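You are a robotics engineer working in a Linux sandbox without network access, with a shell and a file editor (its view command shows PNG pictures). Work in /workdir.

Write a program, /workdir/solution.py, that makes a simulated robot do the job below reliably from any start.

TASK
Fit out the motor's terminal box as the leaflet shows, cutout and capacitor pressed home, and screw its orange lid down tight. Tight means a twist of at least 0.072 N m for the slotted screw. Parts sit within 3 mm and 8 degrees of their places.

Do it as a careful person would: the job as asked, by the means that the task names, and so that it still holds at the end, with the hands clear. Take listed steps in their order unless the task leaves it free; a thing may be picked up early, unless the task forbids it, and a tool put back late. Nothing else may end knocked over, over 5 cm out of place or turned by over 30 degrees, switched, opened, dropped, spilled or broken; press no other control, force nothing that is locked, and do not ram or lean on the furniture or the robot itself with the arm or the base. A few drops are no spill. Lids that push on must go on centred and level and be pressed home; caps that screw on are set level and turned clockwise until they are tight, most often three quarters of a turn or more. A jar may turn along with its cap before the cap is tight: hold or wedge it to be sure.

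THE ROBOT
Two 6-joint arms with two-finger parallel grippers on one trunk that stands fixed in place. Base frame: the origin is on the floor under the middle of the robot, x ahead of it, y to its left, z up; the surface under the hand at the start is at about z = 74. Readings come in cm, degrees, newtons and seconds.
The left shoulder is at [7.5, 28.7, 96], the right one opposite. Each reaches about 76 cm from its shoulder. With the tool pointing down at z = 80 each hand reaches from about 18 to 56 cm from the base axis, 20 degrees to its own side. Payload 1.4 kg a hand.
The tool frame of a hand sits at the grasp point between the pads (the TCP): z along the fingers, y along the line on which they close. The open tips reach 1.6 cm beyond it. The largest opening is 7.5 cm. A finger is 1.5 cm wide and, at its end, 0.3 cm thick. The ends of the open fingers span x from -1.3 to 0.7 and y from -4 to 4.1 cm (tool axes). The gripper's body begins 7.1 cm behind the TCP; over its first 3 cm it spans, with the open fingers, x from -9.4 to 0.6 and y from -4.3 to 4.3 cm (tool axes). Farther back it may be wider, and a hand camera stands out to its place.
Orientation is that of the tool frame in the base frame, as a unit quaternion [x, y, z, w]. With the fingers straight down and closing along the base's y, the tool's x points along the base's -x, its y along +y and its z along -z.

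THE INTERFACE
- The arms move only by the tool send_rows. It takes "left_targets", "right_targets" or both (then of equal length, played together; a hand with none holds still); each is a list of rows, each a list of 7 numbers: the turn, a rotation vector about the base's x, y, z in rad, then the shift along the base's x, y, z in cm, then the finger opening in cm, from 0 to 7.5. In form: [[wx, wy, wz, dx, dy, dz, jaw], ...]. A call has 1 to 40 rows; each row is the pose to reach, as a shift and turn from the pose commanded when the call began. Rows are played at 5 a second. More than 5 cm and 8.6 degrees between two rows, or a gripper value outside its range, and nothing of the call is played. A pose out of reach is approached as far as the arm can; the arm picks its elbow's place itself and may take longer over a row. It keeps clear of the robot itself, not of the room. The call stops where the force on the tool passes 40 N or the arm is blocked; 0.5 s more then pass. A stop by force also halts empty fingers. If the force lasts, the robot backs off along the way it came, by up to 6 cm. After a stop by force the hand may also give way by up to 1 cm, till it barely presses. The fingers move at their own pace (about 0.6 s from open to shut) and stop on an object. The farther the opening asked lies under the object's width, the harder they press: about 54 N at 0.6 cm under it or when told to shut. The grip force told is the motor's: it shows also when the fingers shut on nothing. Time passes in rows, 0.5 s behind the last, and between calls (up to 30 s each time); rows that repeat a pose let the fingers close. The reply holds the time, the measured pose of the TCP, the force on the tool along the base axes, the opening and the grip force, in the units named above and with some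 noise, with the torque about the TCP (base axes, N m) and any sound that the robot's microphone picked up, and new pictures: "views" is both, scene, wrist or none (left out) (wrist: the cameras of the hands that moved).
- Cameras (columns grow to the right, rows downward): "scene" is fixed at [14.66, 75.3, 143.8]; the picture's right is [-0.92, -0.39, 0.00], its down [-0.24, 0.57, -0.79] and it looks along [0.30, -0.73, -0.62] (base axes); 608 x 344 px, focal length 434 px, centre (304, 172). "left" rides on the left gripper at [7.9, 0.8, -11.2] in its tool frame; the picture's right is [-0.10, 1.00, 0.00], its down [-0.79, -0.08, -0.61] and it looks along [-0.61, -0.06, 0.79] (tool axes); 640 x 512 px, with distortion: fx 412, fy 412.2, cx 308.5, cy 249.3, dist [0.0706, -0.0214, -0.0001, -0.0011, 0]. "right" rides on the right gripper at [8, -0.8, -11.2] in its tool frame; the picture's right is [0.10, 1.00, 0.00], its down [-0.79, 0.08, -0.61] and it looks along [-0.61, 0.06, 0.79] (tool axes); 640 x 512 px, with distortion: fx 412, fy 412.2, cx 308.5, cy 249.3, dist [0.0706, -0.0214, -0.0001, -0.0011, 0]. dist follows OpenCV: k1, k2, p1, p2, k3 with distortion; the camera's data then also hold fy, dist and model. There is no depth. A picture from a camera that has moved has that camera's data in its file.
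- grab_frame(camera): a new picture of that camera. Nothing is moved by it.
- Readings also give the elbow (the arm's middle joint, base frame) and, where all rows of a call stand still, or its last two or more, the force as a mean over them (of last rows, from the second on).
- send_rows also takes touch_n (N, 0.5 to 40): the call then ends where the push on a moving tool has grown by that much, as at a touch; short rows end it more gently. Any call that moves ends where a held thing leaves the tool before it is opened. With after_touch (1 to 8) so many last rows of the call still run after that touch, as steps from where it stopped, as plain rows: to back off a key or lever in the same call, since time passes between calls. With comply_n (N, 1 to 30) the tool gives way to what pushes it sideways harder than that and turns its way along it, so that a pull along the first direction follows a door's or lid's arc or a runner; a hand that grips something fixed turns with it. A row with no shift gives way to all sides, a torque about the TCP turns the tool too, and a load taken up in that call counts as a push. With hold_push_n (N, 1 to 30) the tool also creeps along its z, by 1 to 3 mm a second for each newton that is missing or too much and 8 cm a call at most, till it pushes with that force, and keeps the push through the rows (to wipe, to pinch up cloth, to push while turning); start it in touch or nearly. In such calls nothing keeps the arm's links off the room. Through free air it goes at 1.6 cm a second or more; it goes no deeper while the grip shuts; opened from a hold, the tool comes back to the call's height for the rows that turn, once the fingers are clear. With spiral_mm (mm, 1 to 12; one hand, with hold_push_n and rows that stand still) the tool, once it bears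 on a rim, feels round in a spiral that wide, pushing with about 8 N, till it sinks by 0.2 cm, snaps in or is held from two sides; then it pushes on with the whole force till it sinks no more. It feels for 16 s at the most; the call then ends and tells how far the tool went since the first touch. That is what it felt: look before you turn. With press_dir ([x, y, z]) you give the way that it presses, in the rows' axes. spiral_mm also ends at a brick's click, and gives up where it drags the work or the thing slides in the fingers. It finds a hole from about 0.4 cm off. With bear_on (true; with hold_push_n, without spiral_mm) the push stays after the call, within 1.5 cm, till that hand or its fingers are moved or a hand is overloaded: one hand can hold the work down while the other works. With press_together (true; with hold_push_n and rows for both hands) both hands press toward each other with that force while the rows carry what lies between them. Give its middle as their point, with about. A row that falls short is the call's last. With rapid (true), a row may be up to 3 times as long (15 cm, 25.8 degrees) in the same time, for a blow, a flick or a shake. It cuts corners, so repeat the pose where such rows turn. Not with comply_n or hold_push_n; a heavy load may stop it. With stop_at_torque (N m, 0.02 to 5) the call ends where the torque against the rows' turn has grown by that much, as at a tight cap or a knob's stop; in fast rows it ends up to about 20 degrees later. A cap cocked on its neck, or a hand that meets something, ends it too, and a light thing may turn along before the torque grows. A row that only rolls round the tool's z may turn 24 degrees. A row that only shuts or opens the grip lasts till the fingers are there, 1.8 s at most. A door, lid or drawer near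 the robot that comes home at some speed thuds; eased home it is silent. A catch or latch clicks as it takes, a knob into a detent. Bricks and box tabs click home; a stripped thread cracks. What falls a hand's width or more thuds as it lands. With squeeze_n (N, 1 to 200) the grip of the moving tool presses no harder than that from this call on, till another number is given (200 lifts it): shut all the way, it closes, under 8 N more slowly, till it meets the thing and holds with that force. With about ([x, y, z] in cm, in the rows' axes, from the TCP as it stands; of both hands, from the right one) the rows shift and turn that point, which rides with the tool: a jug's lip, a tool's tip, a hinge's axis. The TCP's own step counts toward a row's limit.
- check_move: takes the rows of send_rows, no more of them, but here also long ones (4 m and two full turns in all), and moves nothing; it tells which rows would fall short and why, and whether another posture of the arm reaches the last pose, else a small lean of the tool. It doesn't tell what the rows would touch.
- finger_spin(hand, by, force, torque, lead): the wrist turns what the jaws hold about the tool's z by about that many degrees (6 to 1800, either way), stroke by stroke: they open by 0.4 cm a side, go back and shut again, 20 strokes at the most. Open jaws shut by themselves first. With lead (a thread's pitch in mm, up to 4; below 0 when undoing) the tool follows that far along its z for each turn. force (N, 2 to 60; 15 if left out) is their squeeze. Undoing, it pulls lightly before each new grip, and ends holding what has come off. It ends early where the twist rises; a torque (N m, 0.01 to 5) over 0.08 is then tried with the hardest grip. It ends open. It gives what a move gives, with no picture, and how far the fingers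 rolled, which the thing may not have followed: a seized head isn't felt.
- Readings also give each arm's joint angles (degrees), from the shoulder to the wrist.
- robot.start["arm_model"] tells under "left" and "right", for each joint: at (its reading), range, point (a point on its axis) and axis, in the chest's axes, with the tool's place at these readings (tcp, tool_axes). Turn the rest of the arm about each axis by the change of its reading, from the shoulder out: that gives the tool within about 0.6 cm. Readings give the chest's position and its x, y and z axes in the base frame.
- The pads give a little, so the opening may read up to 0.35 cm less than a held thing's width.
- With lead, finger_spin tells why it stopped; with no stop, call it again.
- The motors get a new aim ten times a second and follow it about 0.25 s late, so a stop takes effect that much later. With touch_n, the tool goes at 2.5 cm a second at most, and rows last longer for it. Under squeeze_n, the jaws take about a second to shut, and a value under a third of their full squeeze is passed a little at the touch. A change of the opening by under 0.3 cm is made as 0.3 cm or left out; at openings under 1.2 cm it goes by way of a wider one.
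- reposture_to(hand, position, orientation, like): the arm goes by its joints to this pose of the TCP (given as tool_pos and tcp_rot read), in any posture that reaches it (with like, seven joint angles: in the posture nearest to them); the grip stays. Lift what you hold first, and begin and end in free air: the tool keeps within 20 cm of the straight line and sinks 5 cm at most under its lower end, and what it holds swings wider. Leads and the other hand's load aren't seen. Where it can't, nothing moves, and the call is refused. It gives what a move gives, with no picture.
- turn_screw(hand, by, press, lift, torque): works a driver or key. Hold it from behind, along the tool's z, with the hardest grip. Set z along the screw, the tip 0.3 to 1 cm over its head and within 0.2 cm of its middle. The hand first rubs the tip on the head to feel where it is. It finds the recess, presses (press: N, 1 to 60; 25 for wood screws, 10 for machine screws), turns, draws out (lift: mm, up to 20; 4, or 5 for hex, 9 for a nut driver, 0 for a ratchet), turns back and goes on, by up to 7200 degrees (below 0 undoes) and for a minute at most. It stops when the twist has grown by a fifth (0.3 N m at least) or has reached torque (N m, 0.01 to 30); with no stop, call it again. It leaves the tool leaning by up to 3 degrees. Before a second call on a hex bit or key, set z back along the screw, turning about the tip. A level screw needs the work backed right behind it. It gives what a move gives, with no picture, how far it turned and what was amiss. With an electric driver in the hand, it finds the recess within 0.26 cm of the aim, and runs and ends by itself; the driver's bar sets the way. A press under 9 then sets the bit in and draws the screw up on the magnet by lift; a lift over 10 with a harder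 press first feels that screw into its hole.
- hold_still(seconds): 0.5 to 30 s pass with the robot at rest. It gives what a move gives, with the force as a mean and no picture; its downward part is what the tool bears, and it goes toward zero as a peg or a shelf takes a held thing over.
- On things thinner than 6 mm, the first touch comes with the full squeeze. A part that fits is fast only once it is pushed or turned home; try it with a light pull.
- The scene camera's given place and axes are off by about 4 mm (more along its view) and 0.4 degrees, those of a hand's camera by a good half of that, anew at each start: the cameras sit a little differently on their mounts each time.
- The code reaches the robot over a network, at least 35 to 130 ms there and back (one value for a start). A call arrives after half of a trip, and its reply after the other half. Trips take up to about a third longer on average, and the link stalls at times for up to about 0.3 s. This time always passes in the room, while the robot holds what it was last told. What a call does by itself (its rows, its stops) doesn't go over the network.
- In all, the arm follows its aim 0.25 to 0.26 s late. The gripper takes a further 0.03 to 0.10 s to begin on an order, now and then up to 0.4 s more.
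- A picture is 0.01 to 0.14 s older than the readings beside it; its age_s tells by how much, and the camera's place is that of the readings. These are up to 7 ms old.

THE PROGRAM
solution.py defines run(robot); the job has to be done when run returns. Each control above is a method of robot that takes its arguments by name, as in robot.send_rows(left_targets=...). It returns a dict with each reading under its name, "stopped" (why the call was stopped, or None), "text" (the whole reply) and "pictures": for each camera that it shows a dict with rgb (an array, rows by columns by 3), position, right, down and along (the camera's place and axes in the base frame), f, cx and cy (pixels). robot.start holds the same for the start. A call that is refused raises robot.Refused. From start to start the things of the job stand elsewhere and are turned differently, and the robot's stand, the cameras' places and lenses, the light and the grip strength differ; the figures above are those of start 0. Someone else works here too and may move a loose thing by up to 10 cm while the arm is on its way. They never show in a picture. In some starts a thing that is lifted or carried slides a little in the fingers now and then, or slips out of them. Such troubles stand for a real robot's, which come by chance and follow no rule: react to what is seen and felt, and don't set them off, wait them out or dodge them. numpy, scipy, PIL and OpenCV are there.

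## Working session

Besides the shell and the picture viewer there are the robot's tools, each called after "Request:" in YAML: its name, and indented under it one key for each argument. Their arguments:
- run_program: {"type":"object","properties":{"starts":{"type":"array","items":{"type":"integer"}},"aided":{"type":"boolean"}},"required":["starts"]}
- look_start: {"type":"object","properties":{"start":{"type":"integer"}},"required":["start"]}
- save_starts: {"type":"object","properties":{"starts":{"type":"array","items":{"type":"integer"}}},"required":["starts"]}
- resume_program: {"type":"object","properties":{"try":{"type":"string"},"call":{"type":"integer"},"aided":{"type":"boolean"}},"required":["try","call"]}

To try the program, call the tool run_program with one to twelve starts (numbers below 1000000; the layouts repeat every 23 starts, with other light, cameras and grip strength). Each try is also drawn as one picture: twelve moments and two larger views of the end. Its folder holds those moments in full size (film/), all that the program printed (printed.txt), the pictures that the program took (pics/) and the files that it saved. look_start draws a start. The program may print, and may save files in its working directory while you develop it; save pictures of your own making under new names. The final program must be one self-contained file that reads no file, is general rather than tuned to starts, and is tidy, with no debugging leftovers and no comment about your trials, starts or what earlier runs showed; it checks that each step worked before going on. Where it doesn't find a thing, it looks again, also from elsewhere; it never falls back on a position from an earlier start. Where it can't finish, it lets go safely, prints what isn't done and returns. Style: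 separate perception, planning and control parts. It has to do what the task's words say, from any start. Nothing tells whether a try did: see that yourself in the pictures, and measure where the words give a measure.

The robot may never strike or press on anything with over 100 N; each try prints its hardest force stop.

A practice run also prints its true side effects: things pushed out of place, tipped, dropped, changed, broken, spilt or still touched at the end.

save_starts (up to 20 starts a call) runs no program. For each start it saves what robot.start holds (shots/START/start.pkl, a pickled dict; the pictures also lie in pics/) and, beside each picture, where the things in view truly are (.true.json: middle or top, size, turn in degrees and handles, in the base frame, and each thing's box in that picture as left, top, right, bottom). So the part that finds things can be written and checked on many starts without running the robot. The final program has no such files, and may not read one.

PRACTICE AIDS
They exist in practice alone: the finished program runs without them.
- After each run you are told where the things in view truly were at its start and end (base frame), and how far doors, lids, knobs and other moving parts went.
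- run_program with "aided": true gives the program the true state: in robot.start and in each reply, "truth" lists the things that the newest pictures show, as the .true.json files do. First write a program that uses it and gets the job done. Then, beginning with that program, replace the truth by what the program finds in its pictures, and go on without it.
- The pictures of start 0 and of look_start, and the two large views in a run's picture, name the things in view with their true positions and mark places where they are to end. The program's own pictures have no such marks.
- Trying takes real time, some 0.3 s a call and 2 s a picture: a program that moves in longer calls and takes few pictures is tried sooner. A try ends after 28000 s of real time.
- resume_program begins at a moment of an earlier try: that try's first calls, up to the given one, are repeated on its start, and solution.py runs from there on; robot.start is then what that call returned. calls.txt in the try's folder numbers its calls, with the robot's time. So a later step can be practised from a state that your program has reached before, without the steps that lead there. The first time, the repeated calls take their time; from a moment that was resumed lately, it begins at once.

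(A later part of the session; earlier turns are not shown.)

```bash
cd /workdir; cat src/40_planning.py
```

```text
# ======================================================================================
# Planning: what is in the way, free paths, viewpoints, grasps and regrasps.
# ======================================================================================

FAR = 4.0
JOINT_REACH = np.array([40.0, 40.0, 35.0, 22.0, 16.0, 10.0])


class Obstacle:
    """A cuboid whose edges along its z may be rounded, as far as to a cylinder."""

    def __init__(self, pose, half, rounding=0.0):
        self.pose, self.half, self.rounding = pose, np.array(half, float), rounding
        self.extent = np.abs(pose[:3, :3]) @ self.half

    def distance(self, points):
        out = np.abs((points - self.pose[:3, 3]) @ self.pose[:3, :3]) - self.half
        section = out[:, :2] + self.rounding
        side = np.linalg.norm(np.maximum(section, 0), axis=1) + np.minimum(section.max(1), 0) - self.rounding
        return np.hypot(np.maximum(side, 0), np.maximum(out[:, 2], 0)) + np.minimum(np.maximum(side, out[:, 2]), 0)


def bounds(pose, points):
    low, high = np.min(points, 0), np.max(points, 0)
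    return Obstacle(pose @ frame(pos=(low + high) / 2), (high - low) / 2)


def part_obstacles(part, pose):
    if part is CAPACITOR:
        return [Obstacle(pose @ frame(rx(90), (0, -0.4, 0)), (1.45, 1.45, 3.1), 1.45)]
    return [bounds(pose, solid) for solid in part.shape.solids] if part is LID else [bounds(pose, part.shape.points)]


def motor_obstacles(box):
    def barrel(y0, y1, radius):
        return Obstacle(box @ frame(rx(90), (0, (y0 + y1) / 2, -8.3)), (radius, radius, (y1 - y0) / 2), radius)

    things = [barrel(-7, 7, 5.7), barrel(7, 10, 5.0), barrel(-9.6, -7, 3.6), barrel(-11.8, -9, 0.8)]
    things += [bounds(box, MOTOR_FOOT)] + [bounds(box, s) for s in BOX.solids]
    things += [Obstacle(box @ shift(x, y, -1.2), (0.6, 0.6, 1.2), 0.6) for x, y, _ in HOLES]
    things += [bounds(box, cuboid(-0.9, 0.9, -1.1, 1.1, -0.6, 0) + SOCKET)]
    for side in (-1, 1):
        things += [bounds(box, cuboid(x - 0.25, x + 0.25, side, side * 1.8, 0, 2.1) + CLIPS) for x in (-1.65, 1.65)]
    return things


STAND = [
    bounds(np.eye(4), PLATFORM.points),
    Obstacle(shift(-3, 0, 130), (4, 4, 42), 4),
    Obstacle(shift(5, 0, 60), (9, 9, 27), 9),
]


def ball_grid(xs, ys, z, radius):
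    return [(x, y, z, radius) for x in xs for y in ys]


def hand_balls(name, opening):
    """Spheres (x, y, z, radius) in the tool's frame that stand for the fingers, the gripper and its camera."""
    sections, balls = np.vstack([FINGER, FINGER_ROOT[1:]])[::-1], []
    for z in (1.37, 1.0, 0.55, 0.0, -0.7, -1.5, -2.4, -3.5, -4.8, -6.2):
        back, front, thick = (np.interp(z, sections[:, 0], sections[:, k]) for k in (1, 2, 3))
        count = int(np.ceil((front - back - thick) / max(0.45, 0.9 * thick))) + 1
        xs = np.linspace(back + thick / 2, front - thick / 2, count)
        balls += ball_grid(xs, np.array([-1, 1]) * (opening + thick) / 2, z, thick / 2 * (1 if z > -1 else 1.25))
    balls += ball_grid(np.linspace(-8.3, -0.5, 4), np.linspace(-3.3, 3.3, 4), -8.5, 1.9)
    camera = CAMERA_MOUNT[name][:3, 3] - CAMERA_MOUNT[name][:3, 2]
    balls += [(*camera, 2.4), (-4.4, 0, -12.5, 3.7), (-4.4, 0, -16.6, 4.0)]
    return np.array(balls + ball_grid((0.8, 2.8, 4.8), (camera[1] / 2,), -12.0, 1.1))


def carried_balls(part, grip):
    axes = [np.linspace(a, b, int((b - a) / 1.6) + 2) for a, b in zip(part.low, part.high)]
    points = np.stack(np.meshgrid(*axes), -1).reshape(-1, 3)
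    return np.c_[apply(grip, points), np.full(len(points), 0.1)]


def place_balls(arm, postures, balls):
    """Centres and radii of the hand's spheres and then the arm's, for an array of postures."""
    tool, axes, joints = arm.chain(postures)
    shoulder, elbow, pitch, wrist = (joints[:, k] for k in (1, 2, 3, 4))
    links = [wrist + 4.5 * axes[:, 4], pitch] + [pitch + t * (elbow - pitch) for t in (0.2, 0.4, 0.6, 0.8, 1)]
    links += [shoulder + t * (elbow - shoulder) for t in (0.7, 0.45, 0.2)]
    radii = np.r_[balls[:, 3], 3.3, 4.5, 4, 4, 4.5, 5, 5, 4, 4, 4]
    return np.concatenate([apply(tool, balls[:, :3]), np.stack(links, 1)], 1), radii


def arm_obstacles(arm, posture, opening):
    """An arm at rest, for the other one to keep away from."""
    tool, _, joints = arm.chain(posture)
    things = [bounds(tool, cuboid(-9.4, 1, -3 - opening / 2, 3 + opening / 2, -20, TIP_Z))]
    things += [bounds(tool, cuboid(0, 11, -3, 3, -14.5, -9.5))]
    for a, b in zip(joints[1:4], joints[2:5]):
        turn = Rotation.align_vectors([b - a], [Z])[0].as_matrix()
        things.append(Obstacle(frame(turn, (a + b) / 2), (5.5, 5.5, np.linalg.norm(b - a) / 2 + 5), 5.5))
    return things


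class Space:
    """The room in which one arm may move."""

    def __init__(self, arm, obstacles, floor=TABLE_Z):
        self.arm, self.name, self.obstacles, self.floor = arm, arm.name, STAND + list(obstacles), floor

    def distance(self, points, reach):
        """How far points are from the nearest obstacle, where that is less than reach."""
        gap = np.full(len(points), float(reach))
        low, high = points.min(0) - reach, points.max(0) + reach
        for thing in self.obstacles:
            centre = thing.pose[:3, 3]
            if np.all(centre + thing.extent > low) and np.all(centre - thing.extent < high):
                near = np.flatnonzero(np.abs(points[:, 2] - centre[2]) < thing.extent[2] + reach)
                near = near[np.all(np.abs(points[near, :2] - centre[:2]) < thing.extent[:2] + reach, 1)]
                gap[near] = np.minimum(gap[near], thing.distance(points[near]))
        return gap

    def gaps(self, postures, balls):
        """The clearance of each of the hand's spheres, then of the arm's, for each posture."""
        centres, radii = place_balls(self.arm, postures, balls)
        gap = self.distance(centres.reshape(-1, 3), FAR + 5).reshape(centres.shape[:2])
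        gap = np.minimum(gap, centres[..., 2] - self.floor)
        hand = slice(0, len(balls))
        for own in (centres[:, -1:], centres[:, -2:-1], centres[:, -3:-2], self.arm.base - 2 * Z):
            gap[:, hand] = np.minimum(gap[:, hand], np.linalg.norm(centres[:, hand] - own, axis=2) - 5.5)
        return np.minimum(gap - radii, FAR)[:, :-1]

    def clearance(self, postures, balls):
        return self.gaps(np.atleast_2d(postures), balls).min(1)

    def strain(self, postures):
        """A cost that grows towards the joints' limits and a straight elbow; infinite beyond them."""
        room = self.arm.room(postures)
        bend = np.degrees(postures[..., 2] - JOINT_LOW[2])
        cost = (np.maximum(12 - room, 0) / 6) ** 2 + (np.maximum(30 - bend, 0) / 15) ** 2
        return np.where(room > 3, cost, np.inf)

    def work_cost(self, tools, opening, touch=0.1):
        """The cost of working at these tool poses; only the fingertips may come as close as touch."""
        postures = self.arm.solve(tools)
        cost = self.strain(postures)
        open_ = np.flatnonzero(np.isfinite(cost))
        if len(open_):
            balls = hand_balls(self.name, opening)
            need = np.r_[np.interp(balls[:, 2], (-7, -2, 0.5), (0.6, 0.3, touch)), np.full(9, 1.0)]
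            spare = (self.gaps(postures[open_], balls) - need) / (need + 0.3 - touch)
            least = spare.min(1)
            cost[open_] += np.where(least > 0, 1.5 * np.maximum(1 - least, 0) ** 2, np.inf)
        return cost


def between(a, b, step=1.5):
    count = int(np.linalg.norm((b - a) * JOINT_REACH) / step) + 1
    return a + (b - a) * np.arange(1, count + 1)[:, None] / count


def plan_path(space, start, goal, balls, rng):
    """Postures from start to goal that keep well clear except near these two; None if none are found."""
    ends = np.array([start, goal])
    at_ends = space.clearance(ends, balls) - 0.15
    low, high = space.arm.limits()
    low, high = np.minimum(low + 0.07, ends.min(0)), np.maximum(high - 0.07, ends.max(0))

    def free_part(a, b, margin):
        steps = between(a, b)
        away = np.linalg.norm((steps[:, None] - ends) * JOINT_REACH, axis=2)
        need = np.minimum(margin, (at_ends + 0.06 * margin * away).min(1))
        for first in range(0, len(steps), 12):
            blocked = space.clearance(steps[first : first + 12], balls) < need[first : first + 12]
            if blocked.any():
                return steps[: first + blocked.argmax()], False
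        return steps, True

    def grow(tree, target, margin):
        near = int(np.argmin(np.linalg.norm((np.array([q for q, _ in tree]) - target) * JOINT_REACH, axis=1)))
        steps, whole = free_part(tree[near][0], target, margin)
        if len(steps):
            tree.append((steps[-1] if whole else steps[len(steps) * 2 // 3], near))
        return len(steps) > 0, whole

    def branch(tree):
        path, at = [], len(tree) - 1
        while at is not None:
            path.append(tree[at][0])
            at = tree[at][1]
        return path

    for margin, rounds in ((3.0, 120), (1.8, 250), (0.9, 400)):
        if free_part(start, goal, margin)[1]:
            return [start, goal]
        trees = [[(start, None)], [(goal, None)]]
        for k in range(rounds):
            own, other = trees[k % 2], trees[1 - k % 2]
            spread = rng.choice([0.15, 0.4, 0.9])
            target = np.clip(ends[k % 2] + rng.normal(0, spread, 6) - (0, spread, 0, 0, 0, 0), low, high)
            if grow(own, target, margin)[0] and grow(other, own[-1][0], margin)[1]:
                path = branch(trees[0])[::-1] + branch(trees[1])[1:]
                for _ in range(12):
                    i = rng.integers(len(path) - 2) if len(path) > 2 else 0
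                    j = rng.integers(i + 1, len(path) - 1) if len(path) > 2 else 0
                    a, b = (path[n] + rng.random() * (path[n + 1] - path[n]) for n in (i, j))
                    if free_part(a, b, margin)[1]:
                        path = path[: i + 1] + [a, b] + path[j + 1 :]
                return path
    return None


class Grasps:
    """All ways to hold a part: the tool's pose in the part's frame, the width and a cost for each."""

    def __init__(self, part):
        tools, self.width, self.cost = [], [], []
        for rank, (axis, width, centres) in enumerate(part.holds):
            across = unit(np.cross(axis, X if axis[1] else Y))
            for side in (axis, -axis):
                turns = np.array([np.cross(side, across), side, across]).T @ ry(np.arange(0, 360, 5))
                for off_centre, centre in enumerate(centres):
                    for shallow, (x, z) in enumerate(part.pads):
                        tools.append(frame(turns, centre - turns @ (x, 0, z)))
                        self.width += [width] * len(turns)
                        self.cost += [0.3 * rank + 0.4 * shallow + 0.6 * (off_centre > 0)] * len(turns)
        self.tool, self.width, self.cost = np.vstack(tools), np.array(self.width), np.array(self.cost)


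def lean_cost(tools):
    """Upright tools are preferred, and those whose camera looks down on the work."""
    lean = np.degrees(np.arccos(np.clip(-tools[..., 2, 2], -1, 1)))
    sight = np.degrees(np.arccos(np.clip(0.5 * tools[..., 2, 0] - 0.866 * tools[..., 2, 2], -1, 1)))
    return np.where(lean < 66, (lean / 40) ** 2 + (sight / 65) ** 4, np.inf)


class Station:
    """A pose at which a part is taken or left, with the jaws' spare opening and the height to come from."""

    def __init__(self, pose, spare, rise, touch=0.1):
        self.pose, self.spare, self.rise, self.touch = pose, spare, rise, touch

    def rough_costs(self, space, grasps):
        tools = self.pose @ grasps.tool
        cost = lean_cost(tools)
        open_ = np.flatnonzero(np.isfinite(cost))
        cost[open_] += space.strain(space.arm.solve(tools[open_]))
        return cost

    def costs(self, space, grasps, wanted):
        """The cost of each wanted grasp here, with the straight way up from it."""
        cost = np.where(wanted, self.rough_costs(space, grasps), np.inf)
        for width in np.unique(grasps.width):
            opening = min(width + self.spare, FULL_OPENING)
            for height, weight in ((0, 1.0), (self.rise, 0.3), (self.rise / 3, 0.0)):
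                open_ = np.flatnonzero(np.isfinite(cost) & (grasps.width == width))
                more = space.work_cost(shift(z=height) @ self.pose @ grasps.tool[open_], opening, self.touch)
                cost[open_] += np.where(np.isfinite(more), weight * np.minimum(more, 99), np.inf)
        return cost


class Move:
    """One pick and place: by which hand, with which grasp, and whereto."""

    def __init__(self, hand, tool, width, target, final, cost):
        self.hand, self.tool, self.width, self.target, self.final, self.cost = hand, tool, width, target, final, cost


def plan_moves(part, source, goals, stops, spaces, bias=0.0):
    """The cheapest chain of moves from a station to one of the goals, by way of stops on the bench if needed."""
    grasps = Grasps(part)
    own = np.tile(grasps.cost + 4.0, len(spaces))
    everything = np.ones(len(own), bool)

    def exact(station, wanted):
        return np.concatenate([station.costs(s, grasps, w) for s, w in zip(spaces, np.split(wanted, len(spaces)))])

    def move(column, target, final, cost):
        hand, index = divmod(column, len(grasps.cost))
        return Move(spaces[hand].name, grasps.tool[index], grasps.width[index], target, final, cost)

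    take = exact(source, everything) + own + bias
    at_goals = np.array([exact(goal, everything) for goal in goals])
    leave = 2 * at_goals.min(0)
    if not (np.isfinite(take).any() and np.isfinite(leave).any()):
        return None
    column = int(np.argmin(take + leave))
    best = [move(column, goals[at_goals[:, column].argmin()], True, (take + leave)[column])]
    if best[0].cost < take.min() + leave.min() + 4.0:
        return best
    stops = stops()
    table = np.array([np.concatenate([s.rough_costs(space, grasps) for space in spaces]) for s in stops])
    checked = np.zeros(len(stops), bool)
    for most in (2, 3, 4):
        while len(stops):
            held, rested = [take], []
            for _ in range(most - 1):
                rested.append((held[-1] + table).min(1))
                held.append((rested[-1][:, None] + table).min(0) + own)
            column = int(np.argmin(held[-1] + leave))
            cost = (held[-1] + leave)[column]
            if not cost < best[0].cost:
                break
            moves, used = [move(column, goals[at_goals[:, column].argmin()], True, cost)], []
            for before, at_stop in zip(held[-2::-1], rested[::-1]):
                used.append(int(np.argmin(at_stop + table[:, column])))
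                column = int(np.argmin(before + table[used[-1]]))
                moves.insert(0, move(column, stops[used[-1]], False, cost))
            if checked[used].all():
                best = moves
                break
            for row in set(used):
                if not checked[row]:
                    table[row], checked[row] = exact(stops[row], np.isfinite(table[row])), True
        if np.isfinite(best[0].cost):
            return best
    return None


def viewpoints(space, target, distances, opening, rng, steepest=50.0, aim=(0.0, -0.27), count=2500, keep=300):
    """Postures from which the hand's camera has a free view of a point, each with a cost."""
    slant, around, spin = steepest * np.sqrt(rng.random(count)), *rng.uniform(0, 360, (2, count))
    camera = rz(around) @ ry(180 - slant) @ rz(spin)
    sight = camera @ unit(np.array([*aim, 1.0]))
    distance = rng.uniform(*distances, count)
    eyes = target - sight * distance[:, None]
    postures = space.arm.solve(frame(camera, eyes) @ inverse(CAMERA_MOUNT[space.name]))
    cost = space.strain(postures) + (np.degrees(np.arccos(-sight[:, 2])) / steepest) ** 2 + distance / distances[1]
    keep = np.argsort(cost)[: min(keep, np.isfinite(cost).sum())]
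    if not len(keep):
        return postures[:0], cost[:0]
    postures, cost, eyes = postures[keep], cost[keep], eyes[keep]
    way = target + (eyes - target)[:, None] * np.linspace(0.2, 1, 12)[:, None]
    in_sight = space.distance(way.reshape(-1, 3), 2).reshape(len(eyes), -1).min(1) > 1.2
    good = in_sight & (space.clearance(postures, hand_balls(space.name, opening)) > 2.5)
    return postures[good], cost[good]


def spread_out(postures, cost, count, used=()):
    """Some of the postures, as unlike each other and the used ones as can be had cheaply."""
    chosen = list(used)
    for _ in range(min(count, len(postures))):
        apart = np.linalg.norm(postures[:, None] - np.array(chosen), axis=2).min(1) if chosen else 0
        chosen.append(postures[np.argmax(apart - 0.25 * cost)])
    return chosen[len(used) :]


def tour(postures, start):
    left = list(postures)
    while left:
        start = left.pop(int(np.argmin(np.linalg.norm((np.array(left) - start) * JOINT_REACH, axis=1))))
        yield start


def in_sight(view, camera, points, box):
    """Which points on the bench a camera with this view's lens would show clearly."""
    local, eye = apply(inverse(camera), points), camera[:3, 3]
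    distance = np.linalg.norm(local, axis=1)
    clear = (local[:, 2] > 1) & (distance < 55) & (eye[2] - points[:, 2] > 0.55 * distance)
    clear &= view.sees(view.lens(local), 20)
    into_box = inverse(box)
    clear[clear] = ~PLATFORM.hides(points[clear], eye, -1.5)
    clear[clear] = ~MOTOR.hides(apply(into_box, points[clear]), apply(into_box, [eye])[0], -1.5)
    return clear


def plan_sweep(spaces, views, points, box, rng, times=2, most=16):
    """Postures for each arm from which, together with the views so far, the points are all seen often enough."""
    wanted = times - sum(in_sight(view, view.pose, points, box).astype(int) for view in views)
    options = []
    for space in spaces:
        postures = np.radians(rng.uniform((-110, -45, 40, 0, -50, -110), (110, 55, 130, 85, 50, 110), (2500, 6)))
        postures = postures[space.strain(postures) < 1]
        postures = postures[space.clearance(postures, hand_balls(space.name, FULL_OPENING)) > 2.5][:350]
        lens = next(view for view in views if view.hand == space.name)
        cameras = space.arm.forward(postures) @ CAMERA_MOUNT[space.name]
        options += [(space.name, q, in_sight(lens, c, points, box)) for q, c in zip(postures, cameras)]
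    chosen = {space.name: [] for space in spaces}
    for _ in range(most):
        gains = np.array([seen for _, _, seen in options]) @ np.maximum(wanted, 0) ** 2
        if gains.max() < 6:
            break
        name, posture, seen = options.pop(int(gains.argmax()))
        chosen[name].append(posture)
        wanted = wanted - seen
    return chosen


def fingertips(tilt):
    """The pose of a leaning tool whose fingertips rest on the origin, with their pads' lowest part above it."""
    rot = DOWN @ ry(tilt)
    corners = np.array([(x, 0, z) for z, *edges, _ in FINGER[:2] for x in edges]) @ rot.T
    along = np.interp(tilt, (-45, -20, -8, 0, 8, 20, 43), (0.57, 0.4, 0.2, 0, -0.3, -0.5, -0.8))
    pad = rot @ (along, 0, np.interp(tilt, (20, 43), (TIP_Z, 1.2)))
    return frame(rot, (-pad[0], 0, -corners[:, 2].min()))


def plan_press(spaces, point, newtons):
    """The arm and the tool's pose for pressing on a point with the shut fingers; None if there is none."""
    tools = np.array([frame(rz(yaw), point) @ fingertips(tilt) for yaw in range(0, 360, 10) for tilt in range(-40, 31, 5)])
    options = []
    for space in spaces:
        postures = space.arm.solve(tools)
        give = space.arm.give(postures, point, newtons)
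        cost = lean_cost(tools) + space.strain(postures + give) + 3 * np.linalg.norm(give, axis=1)
        for height in (0.3, 3.0):
            cost += space.work_cost(shift(z=height) @ tools, 0.0)
        options.append((cost.min(), space.name, tools[cost.argmin()]))
    cost, name, tool = min(options, key=first)
    return (name, tool) if np.isfinite(cost) else None


class Doubt:
    """Guesses at how far a held part truly is from where the pictures put it, which is least sure along the line
    of sight. Each touch-down that is stopped makes some of them less likely."""

    def __init__(self, sight, rng, count=2500):
        self.errors = rng.normal(0, 0.04, (count, 3)) + 0.11 * rng.standard_t(3, (count, 1)) * sight
        self.weights = np.full(count, 1 / count)

    def stopped_at(self, offset, ledges):
        truly = offset + self.errors
        aside = np.linalg.norm(truly[:, :2], axis=1)
        on_ledge = sum(np.exp(-0.5 * ((truly[:, 2] - ledge) / 0.06) ** 2) for ledge in ledges)
        jammed = (truly[:, 2] < max(ledges)) & (aside < 0.2)
        self.weights *= (0.15 + ramp(aside, 0.03, 0.12)) * on_ledge + 0.08 * jammed + 0.004
        self.weights /= self.weights.sum()

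    def aim(self, rng):
        """The seeming offset at which the part most likely is right over its seat."""
        tried = self.errors[rng.choice(len(self.errors), 150, p=self.weights)]
        near = np.exp(-np.sum((tried[:, None, :2] - self.errors[:, :2]) ** 2, 2) / (2 * 0.06**2)) * self.weights
        best = near[near.sum(1).argmax()]
        return -best @ self.errors / best.sum()
```

```bash
cd /workdir; cat src/50_control.py src/60_job.py
```

```text
# ======================================================================================
# Control of one arm. Poses and postures are true ones: the readings corrected by the calibration.
# ======================================================================================

PLAY = np.radians(1.1)


class Trouble(Exception):
    """A step went wrong in a way that looking again and starting over may mend."""


class Stopped(Trouble):
    """The robot ended a call early."""


class Hand:
    def __init__(self, robot, name):
        self.robot, self.name = robot, name
        self.told, self.arm, self.mount, self.wood = Arm(name), Arm(name), CAMERA_MOUNT[name], None
        self.snapped = False
        self.take(robot.start)
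        self.command, self.lead = self.read.copy(), np.zeros(6)
        self.jaw = float(np.clip(self.opening, 0, FULL_OPENING))

    def take(self, reply):
        """Fuses the rounded joint angles and the rounded tool pose of a reply."""
        name, side = self.name, 1 if self.name == "left" else -1
        angles = np.radians(reply[name + "_joint angles"])[[0, 1, 3, 4, 5, 6]]
        joints = (angles - (0, 0, 0, 0, np.pi / 2, 0)) * (-side, 1, 1, 1, side, side)
        tool = frame(Rotation.from_quat(reply[name + "_tcp_rot"]).as_matrix(), reply[name + "_tool_pos"])
        model = self.told.forward(joints)
        miss = np.r_[log_rot(tool[:3, :3] @ model[:3, :3].T), tool[:3, 3] - model[:3, 3], np.zeros(6)]
        scale = np.r_[[1e-3] * 3, [7e-3] * 3, [6e-4] * 6]
        rows = np.vstack([self.told.jacobian(joints), np.eye(6)]) / scale[:, None]
        self.read = joints + np.linalg.lstsq(rows, miss / scale, rcond=None)[0]
        self.opening, self.force = reply[name + "_opening"], np.array(reply[name + "_force"])
        self.reply = reply

    @property
    def posture(self):
        return self.read + self.arm.offsets

    @property
    def pose(self):
        return self.arm.forward(self.posture)

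    def play(self, commands, jaws, **options):
        """Plays one row for each command (joint angles as they are read)."""
        origin, tools = self.told.forward(self.command), self.told.forward(np.array(commands))
        rows = np.c_[log_rot(tools[:, :3, :3] @ origin[:3, :3].T), tools[:, :3, 3] - origin[:3, 3], jaws]
        self.take(self.robot.send_rows(**{self.name + "_targets": rows.tolist()}, **options))
        self.command, self.jaw = commands[-1], jaws[-1]
        self.snapped |= "snap" in self.reply["text"] or "click" in self.reply["text"]
        if self.reply["stopped"] or "out of reach" in self.reply["text"]:
            self.command, self.lead = self.read.copy(), np.zeros(6)
            raise Stopped(self.reply["stopped"] or f"a pose was out of the {self.name} arm's reach")

    def send(self, commands, pace=1.0, **options):
        """Goes through commands, split into rows of a length that the robot takes."""
        rows, last = [], self.command
        for command in commands:
            probe = self.told.forward(last + (command - last) * np.linspace(0, 1, 9)[:, None])
            length = np.linalg.norm(np.diff(probe[:, :3, 3], axis=0), axis=1).max() * 8 / 3.5
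            turn = max(angle_between(probe[:-1], probe[1:]).max() * 8 / 8.0, np.degrees(np.abs(command - last).max()) / 9.0)
            count = int(max(length, turn) / pace) + 1
            rows += [last + (command - last) * k / count for k in range(1, count + 1)]
            last = command
        for first in range(0, len(rows), 20):
            self.play(rows[first : first + 20], [self.jaw] * len(rows[first : first + 20]), **options)

    def rest(self, rows=2):
        self.send([self.command] * rows)

    def follow(self, postures, pace=1.0, **options):
        self.send([q - self.arm.offsets + self.lead for q in postures], pace, **options)

    def reach(self, pose, pace=0.5, **options):
        """Goes straight to a pose."""
        here = self.pose
        turn, way = log_rot(pose[:3, :3] @ here[:3, :3].T), pose[:3, 3] - here[:3, 3]
        count = int(max(np.linalg.norm(way) / 3.0, np.degrees(np.linalg.norm(turn)) / 6.0) / pace) + 1
        shares = np.arange(1, count + 1) / count
        poses = np.array([frame(exp_rot(s * turn) @ here[:3, :3], here[:3, 3] + s * way) for s in shares])
        self.follow(self.arm.solve(poses), **options)

    def settle(self, pose, tolerance=(0.08, 0.08, 0.2), tries=4, point=(0, 0, TIP_Z)):
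        """Goes to a pose in free air and corrects the command till the arm has come to rest close to it."""
        goal = self.arm.solve(pose)
        for _ in range(tries):
            self.reach(pose)
            miss = (apply(pose, [point]) - apply(self.pose, [point]))[0]
            if np.all(np.abs(miss) < tolerance) and angle_between(pose, self.pose) < 1.0:
                return True
            self.lead = np.clip(self.lead + 0.7 * (goal - self.posture), -0.08, 0.08)
        return False

    def dip(self, pose, high, low):
        """Rises to one height over a pose and comes straight down to another. Every joint comes in from the same
        side each time, so that friction and play shift the landing by the same amount."""
        line = self.arm.solve(np.array([shift(z=z) @ pose for z in np.linspace(high, low, int((high - low) / 0.25) + 2)]))
        way = (line[0] - line[-1]) / (high - low)
        aside = np.where(way > 0, 1, -1) * np.maximum(PLAY - 0.7 * np.abs(way), 0) * (1, 0.3, 0, 0, 1, 1)
        self.lead = np.zeros(6)
        self.follow([line[0], line[0] + aside, line[0] + aside, line[0] + 0.3 * aside, line[0], *line, line[-1]])

    def bear(self, pose, point, newtons, rows=2):
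        """Pushes straight down at a point: each joint is commanded on by as much as it gives under that load."""
        posture = self.arm.solve(pose)
        self.follow([posture + self.arm.give(posture, point, newtons)] * rows, 0.5)

    def ease(self):
        """Takes back whatever the arm presses with."""
        self.lead = np.zeros(6)
        self.follow([self.posture], 0.5)

    def set_jaw(self, opening, squeeze=200):
        self.jaw = float(np.clip(opening, 0, FULL_OPENING))
        self.send([self.command], squeeze_n=squeeze)

    def look(self):
        view = View(self.robot.grab_frame(camera=self.name)["pictures"][self.name])
        view.read = self.told.solve(view.pose @ inverse(CAMERA_MOUNT[self.name]))
        view.hand, view.opening = self.name, self.opening
        return self.place(view)

    def place(self, view):
        """Gives one of this hand's views the camera pose that the present calibration implies."""
        view.tool = self.arm.forward(view.read + self.arm.offsets)
        view.pose, view.wood = view.tool @ self.mount, self.wood
        view.blind = view.paint(finger_shape(view.opening, np.vstack([FINGER, FINGER_ROOT[1:]])), view.tool, 3)
        view.blind[BODY_ROW:] = True
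        return view


# ======================================================================================
# The job.
# ======================================================================================

PARKED = {"left": np.radians([50, -25, 105, 70, 0, 0]), "right": np.radians([-50, -25, 105, 70, 0, 0])}
ABOVE_ALL = TABLE_Z + 22
PICK_SPARE, PICK_RISE, HARDEST_PRESS = 1.2, 2.5, 37


class Workcell:
    """The two arms and all that is known about the bench; moves the arms through free air and looks."""

    def __init__(self, robot):
        self.robot, self.rng = robot, np.random.default_rng(0)
        self.hands = {name: Hand(robot, name) for name in HANDS}
        self.usable, self.out = list(self.hands.values()), list(self.hands.values())
        self.box, self.clutter, self.scene = None, None, None
        self.loose, self.placed, self.views, self.sightings = [], [], [], {}

    def space(self, hand, without=None, planned=True):
        """The room for a hand, with the other arm parked or, if not planned ahead, where it is."""
        other = next(h for h in self.hands.values() if h is not hand)
        things = arm_obstacles(other.arm, PARKED[other.name] if planned else other.posture, FULL_OPENING)
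        if self.box is not None:
            things += motor_obstacles(self.box)
        if self.clutter is None:
            return Space(hand.arm, things, ABOVE_ALL)
        things += [o for part, seat in self.placed for o in part_obstacles(part, self.box @ seat)]
        things += [o for thing in self.loose if thing is not without for o in part_obstacles(thing.part, thing.pose)]
        return Space(hand.arm, things + [self.clutter])

    def drive(self, hand, posture, without=None, load=None):
        balls = hand_balls(hand.name, max(hand.jaw, hand.opening))
        balls = balls if load is None else np.vstack([balls, load])
        path = plan_path(self.space(hand, without, False), hand.posture, posture, balls, self.rng)
        if path is None:
            raise Trouble(f"no free path for the {hand.name} arm")
        hand.lead = np.zeros(6)
        hand.follow(path[1:] + [posture] * 3)

    def park(self, hand):
        if hand in self.out:
            self.drive(hand, PARKED[hand.name])
            self.out.remove(hand)

    def travel(self, hand, posture, without=None, load=None):
        """Moves a hand to a posture, with the other one out of the way."""
        for other in [h for h in self.out if h is not hand]:
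            self.park(other)
        self.out = [hand]
        self.drive(hand, posture, without, load)

    def visit(self, hand, postures):
        """Takes a picture from each of the postures that can be reached."""
        hand.jaw, views = FULL_OPENING, []
        for posture in tour(postures, hand.posture):
            try:
                self.travel(hand, posture)
            except Trouble:
                continue
            views.append(hand.look())
        return views

    def view_box(self, hand, count):
        space, middle = self.space(hand), self.box[:3, 3] - Z
        for distances in ((21, 32), (30, 45)):
            postures, cost = viewpoints(space, middle, distances, FULL_OPENING, self.rng, 55, count=5000, keep=1500)
            if len(postures) > 10:
                break
        used = [view.read for view, fit in self.sightings.items() if fit and view.hand == hand.name]
        self.views += self.visit(hand, spread_out(postures, cost, count, used))

    def calibrate(self):
        """Fits both arms' models and the box's pose to all pictures so far."""
        for hand in self.hands.values():
            own = [view for view in self.views if view.hand == hand.name]
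            if len(own) > 2:
                hand.mount = find_mount(own[-12:])
        for view in self.views:
            if view not in self.sightings:
                fit = sight_box(self.hands[view.hand].place(view))
                self.sightings[view] = fit and Fit(inverse(view.pose) @ fit.pose, fit.information)
        seen = {view: fit for view, fit in self.sightings.items() if fit}
        if not seen:
            raise Trouble("the terminal box is not where it was seen")
        poses = np.array([view.pose @ fit.pose for view, fit in seen.items()])
        apart = np.linalg.norm(poses[:, None, :3, 3] - poses[:, :3, 3], axis=2) + angle_between(poses[:, None], poses) / 3
        middle = int(apart.sum(1).argmin())
        seen = dict(item for item, near in zip(seen.items(), apart[middle] < 12) if near)
        self.box = frame(rz(heading(poses[middle, :3, 0])), (*poses[middle, :2, 3], RIM_Z))
        rows = [(view.hand, view.read, self.hands[view.hand].mount @ fit.pose, fit) for view, fit in seen.items()]
        arms, self.box, misses = calibrate(rows, self.box)
        for hand in self.hands.values():
            hand.arm = arms[hand.name]
            hand.wood = wood_colour([view for view in self.views if view.hand == hand.name], self.box)
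        for view in self.views:
            self.hands[view.hand].place(view)
        good = [row[0] for row, miss in zip(rows, misses) if miss < 6]
        self.usable = [hand for hand in self.hands.values() if good.count(hand.name) > 1]
        return misses

    def find_box(self):
        """Looks for the box with the scene camera and, if that doesn't show it, with the hands' cameras."""
        self.scene = View(self.robot.grab_frame(camera="scene")["pictures"]["scene"])
        score, pose = max((search_box(v) for v in (self.scene, View(self.robot.start["pictures"]["scene"]))), key=first)
        for bearing in (0, -35, 35, -70, 70):
            for hand in self.hands.values():
                if score > 0.45:
                    self.box = pose
                    return
                self.views += self.visit(hand, [np.radians([bearing, -15, 85, 70, 0, 0])])
                score, pose = search_box(self.views[-1])
        raise Trouble("the terminal box was not found")

    def bench_points(self, spacing=4.0, radius=44.0):
        steps = np.arange(-radius, radius + 1, spacing)
        points = np.array([(x, y, 0) for x in steps for y in steps if np.hypot(x, y) < radius])
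        points += (*self.box[:2, 3], TABLE_Z)
        reach = np.min([np.linalg.norm(points[:, :2] - base[:2], axis=1) for base in ARM_BASE.values()], 0)
        return points[(reach < 78) & (points[:, 0] > 8)]

    def survey(self):
        for hand in self.hands.values():
            self.park(hand)
        self.find_box()
        for hand in self.hands.values():
            self.view_box(hand, 5)
        self.calibrate()
        spaces = [self.space(hand) for hand in self.usable]
        sweep = plan_sweep(spaces, self.views, self.bench_points(), self.box, self.rng)
        for hand in sorted(self.usable, key=lambda h: h not in self.out):
            self.views += self.visit(hand, sweep[hand.name])
        self.calibrate()

    def map_bench(self, wanted):
        self.clutter, self.loose = Clutter(self.box), []
        self.take_stock(self.study(self.views), wanted)

    def study(self, views):
        """Enters pictures into the map, and returns the groups of spots that they show."""
        spots = []
        for view in views:
            self.clutter.carve(view)
            spots += find_spots(view, self.box)
        self.clutter.rebuild()
        return group_spots([spot for spot in spots if self.clutter.on_top(spot.place)])

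    def take_stock(self, groups, wanted):
        found = assign([g for g in groups if not any(thing.shows_as(g[0]) for thing in self.loose)], wanted, self.box)
        for thing in found:
            self.clutter.explain(thing.part.shape, thing.pose)
        self.clutter.rebuild()
        self.loose += found
        return found

    def look_at(self, place, distance, earlier=(), along=None, hands=None):
        """A picture of a place from a side unlike those of earlier ones, if possible along a level direction."""
        for distances in ((distance, 1.3 * distance), (1.3 * distance, 2 * distance), (2 * distance, 55)):
            options = []
            for hand in hands or self.usable:
                postures, cost = viewpoints(self.space(hand), place, distances, FULL_OPENING, self.rng, count=4000)
                sights = unit(place - (hand.arm.forward(postures) @ hand.mount)[:, :3, 3])
                cost += 0.01 * np.linalg.norm((postures - hand.posture) * JOINT_REACH, axis=1) + 0.4 * (hand not in self.out)
                for view in earlier:
                    cost += 3 * np.exp(-8 * np.sum((sights - unit(place - view.pose[:3, 3])) ** 2, 1))
                if along is not None:
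                    cost -= 4 * np.minimum(np.abs(sights @ along), 0.65)
                options += [(cost[k], hand, postures[k]) for k in np.argsort(cost)[:2]]
            for _, hand, posture in sorted(options, key=first):
                seen = self.visit(hand, [posture])
                if seen:
                    return seen[0]
        raise Trouble(f"no view of {np.round(place[:2])} can be had")

    def inspect(self, thing):
        """Looks at a loose part from close by till it is clear how it lies; returns whether it is still there."""
        part, views, spots, seen = thing.part, [], [], None
        for _ in range(4):
            along = thing.pose[:3, 1] if part is CAPACITOR else None
            views.append(self.look_at(thing.pose[:3, 3], max(17, 3.2 * part.radius), views, along))
            spots += [g[0] for g in self.study(views[-1:]) if thing.shows_as(g[0])]
            seen = spots and recognise(sorted(spots, key=lambda spot: -spot.clearness), part, self.box)
            if seen and seen.score > 0.6 and seen.lead > (0.1 if part is CAPACITOR else 0.03):
                break
            if not seen and len(views) > 1:
                break
        if not seen or seen.score < 0.55:
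            self.loose.remove(thing)
            return False
        thing.rest, thing.pose = seen.rest, seen.pose
        return True
```

```bash
cd /workdir; cat src/70_fitting.py; cat dev/lib.py dev/harness.py dev/tracer.py dev/exp16.py dev/exp17.py
```

```text
class Load:
    """A part in a hand: its grip is its pose in the tool's frame."""

    def __init__(self, hand, part, grip, width):
        self.hand, self.part, self.grip, self.width = hand, part, grip, width

    def check(self, view, screens=()):
        """Makes sure that the part is still held; returns whether it has moved in the fingers."""
        fit = fit_held(view, self.part, self.grip, screens)
        if abs(self.hand.opening - self.width) > 0.45 or fit.share < 0.45:
            raise Trouble(f"the {self.part.name} is not in the fingers as it should be")
        before = view.tool @ self.grip
        ends = np.array([self.part.low, self.part.high])
        moved = np.abs(view.project(ends, fit.pose) - view.project(ends, before)).max() > 2.0
        if moved:
            self.grip = inverse(view.tool) @ fit.pose
        return moved


class Site:
    """The box or the lid as one arm's camera last saw it, with the parts that are on it."""

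    def __init__(self, hand, shape, pose, placed):
        self.hand, self.shape, self.pose, self.placed = hand, shape, pose, placed

    def screens(self, but=None):
        return [(part.shape, self.pose @ seat) for part, seat in self.placed if part.shape not in (self.shape, but)]

    def sight(self, held=()):
        """Takes a picture and fits the site's pose to it; held lists shapes and their grips."""
        view = self.hand.look()
        screens = self.screens() + [(shape, view.tool @ grip) for shape, grip in held]
        start = best_shift(view, self.shape, self.pose, 1.2, screens)
        self.fit = fit_shape(view, self.shape, start, belief(0.7, 0.5), (7, 5, 3, 2, 2), screens=screens)
        if self.fit.share < 0.45 or self.fit.count < 40:
            raise Trouble("the box does not look as expected")
        self.pose = self.fit.pose
        return view


class Approach:
    """A held part on its way to a seat. Offsets are those of its lowest point, in the site's axes."""

    def __init__(self, load, site, seat, rng):
        self.load, self.hand, self.site, self.seat, self.rng = load, load.hand, site, seat, rng
        self.seating, self.doubt = SEATINGS[load.part], None

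    def tool(self, offset):
        return self.site.pose @ shift(*offset) @ self.seat @ inverse(self.load.grip)

    def offset(self):
        foot = [self.load.part.low * Z]
        return (apply(inverse(self.site.pose) @ self.hand.pose @ self.load.grip, foot) - apply(self.seat, foot))[0]

    def sight(self):
        view = self.site.sight([(self.load.part.shape, self.load.grip)])
        if self.load.check(view, self.site.screens() + [(self.site.shape, self.site.pose)]) or self.doubt is None:
            sight = unit((view.tool @ self.load.grip - view.pose)[:3, 3]) @ self.site.pose[:3, :3]
            self.doubt = Doubt(sight, self.rng)

    def shake_in(self):
        """Pushes straight down on a part that is part of the way in, and rocks it a little."""
        for newtons in (3, 6):
            here = self.offset()
            for sway in (0.25 * X, -0.25 * X, 0.25 * Y, -0.25 * Y, 0 * Z):
                self.hand.bear(self.tool(here + sway - 0.3 * Z), (self.site.pose @ self.seat)[:3, 3], newtons, 1)
            if self.offset()[2] < self.seating.inside - 0.25:
                break
        self.sight()

    def find_way_in(self, tries=30):
        """Touches down lightly till the part sinks past the height at which a miss is stopped. The command is
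        corrected each time by a share of the miss that the camera saw."""
        entry, inside = max(self.seating.ledges), self.seating.inside
        self.hand.reach(self.tool((0, 0, entry + 0.7)), 0.3)
        self.sight()
        aim, doubt = np.zeros(3), None
        for count in range(tries):
            if doubt is not self.doubt:
                doubt, command, since = self.doubt, self.tool(aim), count
            command[2, 3] = self.tool(aim)[2, 3]
            self.hand.dip(command, entry + (0.7 if count > since else 0.9), entry - (0.65 if count > since else -0.4))
            self.sight()
            if inside <= (self.offset() - aim)[2] < min(self.seating.ledges) - 0.2:
                self.shake_in()
            if (self.offset() - aim)[2] < inside:
                return aim
            if count > since:
                self.doubt.stopped_at(self.offset(), self.seating.ledges)
            last, aim = aim, self.doubt.aim(self.rng)
            correction = aim - last + max(0.4, 1 / (1 + 0.4 * (count - since))) * (last - self.offset())
            command[:3, 3] += self.site.pose[:3, :3] @ correction
        raise Trouble(f"the {self.load.part.name} does not go in")

    def lower(self, aim):
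        """Lowers the part that has found its way in, and pushes on it."""
        self.hand.reach(self.tool(aim + (self.seating.release - 0.1) * Z), 0.15)
        for newtons in np.arange(3, self.seating.push + 1, 3):
            if not self.hand.snapped:
                self.hand.bear(shift(z=-0.1) @ self.tool(aim), (self.site.pose @ self.seat)[:3, 3], newtons)
        self.hand.ease()


class Fitter(Workcell):
    """Takes the parts from the bench and puts them into their places."""

    def pick(self, thing, move):
        hand, part = self.hands[move.hand], thing.part
        hand.jaw = min(move.width + PICK_SPARE, FULL_OPENING)
        self.travel(hand, hand.arm.solve(shift(z=PICK_RISE) @ thing.pose @ move.tool))
        pose = find_again(hand.look(), thing)
        if pose is None:
            raise Trouble(f"the {part.name} is no longer where it was")
        hand.settle(shift(z=0.8) @ pose @ move.tool, (0.1, 0.1, 0.3), 3)
        hand.reach(pose @ move.tool, 0.3)
        hand.set_jaw(0)
        grip = inverse(move.tool)
        grip[[0, 2], 3] = (inverse(hand.pose) @ pose)[[0, 2], 3]
        self.load = Load(hand, part, grip, move.width)
        self.loose.remove(thing)
        hand.reach(shift(z=PICK_RISE) @ hand.pose)
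        hand.rest()
        view = hand.look()
        self.load.grip = inverse(view.tool) @ fit_held(view, part, grip).pose
        self.load.check(view)

    def let_go(self, rise, spare=0.5):
        hand, width = self.load.hand, self.load.width
        hand.set_jaw(width + spare)
        self.load = None
        hand.reach(shift(z=rise) @ hand.pose, 0.3)
        hand.rest()

    def site(self, hand):
        return Site(hand, BOX, self.box, self.placed)

    def insert(self, station):
        load, seating = self.load, SEATINGS[self.load.part]
        seat = shift(z=-seating.release) @ inverse(self.box) @ station.pose
        approach = Approach(load, self.site(load.hand), seat, self.rng)
        above = approach.tool((0, 0, seating.release + station.rise))
        self.travel(load.hand, load.hand.arm.solve(above), load=carried_balls(load.part, load.grip))
        approach.sight()
        load.hand.snapped = False
        approach.lower(approach.find_way_in())
        self.let_go(station.rise)
        self.placed.append((load.part, seat))
        return approach.site, seat

    def press_home(self, part, seat):
        """Presses on a part's top with the shut fingers till it is heard to snap."""
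        top = seat[:3, 3] + part.high * Z
        plan = plan_press([self.space(hand) for hand in self.usable], apply(self.box, [top])[0], HARDEST_PRESS)
        if plan is None:
            raise Trouble(f"the {part.name} cannot be pressed")
        hand, tool = self.hands[plan[0]], inverse(self.box) @ plan[1]
        hand.jaw, hand.snapped, site = 0.0, False, self.site(hand)
        self.travel(hand, hand.arm.solve(shift(z=3) @ self.box @ tool))
        site.sight()
        hand.settle(shift(z=0.9) @ site.pose @ tool, (0.08, 0.08, 0.2), 3)
        hand.reach(shift(z=-0.25) @ site.pose @ tool, 0.15)
        for newtons in np.arange(4, HARDEST_PRESS + 1, 3):
            if not hand.snapped:
                hand.bear(shift(z=-0.25) @ site.pose @ tool, apply(site.pose, [top])[0], newtons)
        hand.follow([hand.arm.solve(site.pose @ tool)], 0.5)
        hand.reach(shift(z=3) @ site.pose @ tool, 0.3)
        return hand.snapped

    def stations(self, part):
        release = SEATINGS[part].release
        return [Station(self.box @ shift(z=release) @ seat, 0.5, 1.0 - release - seat[2, 3] - part.low[2]) for seat in part.seats]
import glob,sys
sys.path[:0]=['/workdir/tools','/workdir/dev']
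for _f in sorted(glob.glob('/workdir/src/*.py')): exec(compile(open(_f).read(),_f,'exec'))
np.set_printoptions(precision=2,suppress=True,linewidth=170)
def overlay(view,items,sc=2,crop=None,gamma=1):
    im=cv2.resize((255*(view.rgb[...,::-1]/255.)**gamma).astype(np.uint8),None,fx=sc,fy=sc,interpolation=cv2.INTER_CUBIC)
    for k,(shape,pose) in enumerate(items):
        s=silhouette(view,shape,pose); eye=(inverse(pose)@view.pose)[:3,3]
        if len(shape.edges): s=np.vstack([s,shape.edges[~shape.hides(shape.edges[:,:3],eye)]])
        for u in (view.project(s[:,:3],pose)+.5)*sc-.5:
            if np.abs(u).max()<1e4: cv2.circle(im,tuple(int(v) for v in (u*16).round()),10,[(0,255,0),(255,255,0),(255,0,255)][k%3],-1,cv2.LINE_AA,4)
    if crop is not None:
        u,v,w,h=crop; u=int(np.clip(u-w//2,0,view.size[0]-w)); v=int(np.clip(v-h//2,0,view.size[1]-h))
        im=im[int(v*sc):int((v+h)*sc),int(u*sc):int((u+w)*sc)]
    return im
import lib, pickle, io, os, time, json
from lib import *
class Spy:
    """wraps the robot: counts calls, logs replies, keeps the truth"""
    def __init__(s,robot,n=0):
        s.r=robot; s.start=robot.start; s.n=n; s.log=[]; s.Refused=robot.Refused; s.truth=robot.start.get('truth'); s.t=robot.start.get('time',0); s.last=robot.start; s.tag=''
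    def __getattr__(s,k):
        f=getattr(s.r,k)
        def call(**kw):
            r=f(**kw); s.n+=1
            if r.get('pictures') and 'truth' in r: s.truth=r['truth']
            s.t=r.get('time',s.t); s.last=r
            extra=note(r)
            if extra and k!='grab_frame': print(f'  [{s.n} t={s.t}] {extra[:260]}')
            q={a:b for a,b in r.items() if a!='pictures'}
            if r.get('pictures'): q['pictures']={c:{**p,'rgb':cv2.imencode('.png',p['rgb'])[1]} for c,p in r['pictures'].items()}
            s.log.append((s.n,k,kw,q,s.tag))
            return r
        return call
    def save(s): pickle.dump(s.log,open('spy.pkl','wb'))
    def true(s,name): return [t for t in s.truth or [] if name in t['name']]
def note(r):
    return ' | '.join(l for l in r['text'].split('\n') if l.strip() and not any(l.startswith(p) for p in ('time:','left_','right_','chest','left joints','right joints')))
BYNAME={p.name:p for p in PARTS}
class P(pickle.Pickler):
    def persistent_id(s,o): return 'robot' if isinstance(o,Spy) else o.name if isinstance(o,Part) else None
def dump(obj,spy,name):
    with open(f'{name}.ck','wb') as f: P(f).dump((spy.n,obj))
    print(f'CHECKPOINT {name} call {spy.n} t={spy.t}')
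def load(path,spy):
    class U(pickle.Unpickler):
        def persistent_load(s,i): return spy if i=='robot' else BYNAME[i]
    n,obj=U(open(path,'rb')).load()
    if spy: spy.n=n
    return obj
def spylog(run):
    L=pickle.load(open(f'/workdir/runs/{run}/spy.pkl','rb'))
    for e in L:
        for p in e[3].get('pictures',{}).values(): p['rgb']=cv2.imdecode(p['rgb'],1)
    return L
def save_overlay(name,view,items,centre=None,size=200,sc=3):
    crop=None if centre is None else (*view.project(np.array([centre]))[0],size,size)
    cv2.imwrite(f'{name}.jpg',overlay(view,items,sc if crop else 1,crop,.65))
def true_box(spy):
    m=spy.true('motor')[0]; return frame(rz(m['yaw']+90),[*m['centre'][:2],88.6])@shift(0,.9,0)
def resume(robot,path):
    spy=Spy(robot); c=load(path,spy)
    for h in c.hands.values(): h.take(spy.start)
    return spy,c
from harness import *
import traceback
def tw(P): t=twist(P); return np.r_[np.degrees(t[:3]),t[3:]]
def lean(P): return int(np.degrees(np.arccos(-P[2,2]))*(1 if P[2,0]>0 else -1))
KEY={BLOCK:'block',CUTOUT:'cutout',CAPACITOR:'capac',GROMMET:'grommet',LID:'lid',SCREW:'slotted'}
S=type('S',(),{})(); S.pics=True; S.verbose=True
def truth(part):
    m=[t for t in S.c.truth if 'motor' in t['name']][0]; B=frame(rz(m['yaw']+90),[*m['centre'][:2],88.6])@shift(0,.9,0)
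    return [(*apply(inverse(B),[t['centre']])[0].round(1).tolist(),t['tilt'],wrap(t['yaw']-m['yaw'])) for t in S.spy.true(KEY[part]) if t['centre'][2]>80]
def after(owner,name,fn):
    f=getattr(owner,name)
    def g(*a,**k):
        r=f(*a,**k); fn(r,*a,**k); return r
    setattr(owner,name,g)
def keep(r,h): S.view=r
after(Hand,'look',keep)
def on_sight(r,A):
    v=S.view; f=fit_held(v,A.load.part,A.load.grip,A.site.screens()+[(A.site.shape,A.site.pose)])
    if S.verbose: print(f'  {S.spy.n} aim',getattr(S,'aim',0),'off',A.offset(),f'site {A.site.fit.share:.2f} part {f.share:.2f}',(inverse(v.tool)@f.pose)[[0,2],3],*truth(A.load.part)[-1:])
    if S.pics: save_overlay(f'{S.spy.n}_{KEY[A.load.part]}',v,[(A.site.shape,A.site.pose),(A.load.part.shape,v.tool@A.load.grip)],(v.tool@A.load.grip)[:3,3],200,2)
after(Approach,'sight',on_sight)
after(Doubt,'aim',lambda r,*a:setattr(S,'aim',r))
after(Hand,'bear',lambda r,h,p,pt,n,rows=2:S.verbose and rows==2 and print(f'  bear {n}',(h.pose-p)[:3,3],h.force))
def on_again(r,v,t):
    print(' again',None if r is None else tw(inverse(t.pose)@r)[2:])
    if S.pics: save_overlay(f'{S.spy.n}_pre',v,[(t.part.shape,t.pose if r is None else r)],t.pose[:3,3],200,2)
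after(lib,'find_again',on_again)
def on_pick(r,c,t,mv):
    print(f'picked {t.part.name} {mv.hand} w{mv.width} lean {lean(t.pose@mv.tool)}/{lean(mv.target.pose@mv.tool)} cost {mv.cost:.1f}',inverse(mv.tool)[:3,3],c.load.grip[:3,3],c.load.hand.opening)
    if S.pics: save_overlay(f'{S.spy.n}_held',S.view,[(t.part.shape,S.view.tool@c.load.grip)],(S.view.tool@c.load.grip)[:3,3],200,2)
after(Fitter,'pick',on_pick)
def revive(robot,path):
    spy,c=resume(robot,path); c.__class__=Fitter; S.spy,S.c=spy,c; c.load=getattr(c,'load',None)
    for h in c.hands.values(): h.snapped=False
    return spy,c
def start(robot,n):
    spy,c=revive(robot,f'/workdir/runs/{"027" if n==8 else "028"}_start{n}/survey.ck')
    for h in c.hands.values():
        own=[v for v in c.views if v.hand==h.name]; h.wood=wood_colour(own,c.box)
        for v in own: h.place(v)
    c.map_bench(list(PARTS)+[SCREW]*3); return spy,c
from tracer import *
def fit(c,part):
    thing=[t for t in c.loose if t.part is part][0]; print('inspect',c.inspect(thing),thing.rest)
    mv=plan_moves(part,Station(thing.pose,PICK_SPARE,PICK_RISE,.15),c.stations(part),lambda:[],[c.space(h,thing) for h in c.usable])[0]
    c.pick(thing,mv); dump(c,S.spy,'held_'+KEY[part]); site,seat=c.insert(mv.target)
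    if SEATINGS[part].snaps and not site.hand.snapped: print('press',c.press_home(part,seat))
    c.out[0].look(); print('DONE',truth(part)); dump(c,S.spy,'done_'+KEY[part])
def run(robot):
    try:
        spy,c=start(robot,6)
        for part in FITTINGS: fit(c,part)
    except Exception: traceback.print_exc()
from tracer import *
def run(robot):
    try:
        spy,c=revive(robot,'/workdir/runs/038_start6/held_block.ck'); S.pics=False
        load=c.load; A=Approach(load,c.site(load.hand),BLOCK.seats[1],c.rng)
        if angle_between(A.tool((0,0,0)),load.hand.pose)>120: pass
        A.seat=min(BLOCK.seats,key=lambda s:c.space(load.hand).strain(load.hand.arm.solve(c.box@s@inverse(load.grip))))
        c.travel(load.hand,load.hand.arm.solve(A.tool((0,0,3.2))),load=carried_balls(load.part,load.grip)); S.verbose=True
        for k in range(4):
            A.doubt=None; A.sight(); A.find_way_in(); print('IN',spy.t); load.hand.ease(); load.hand.reach(A.tool((0,0,3.2)),.3)
    except Exception: traceback.print_exc()
```

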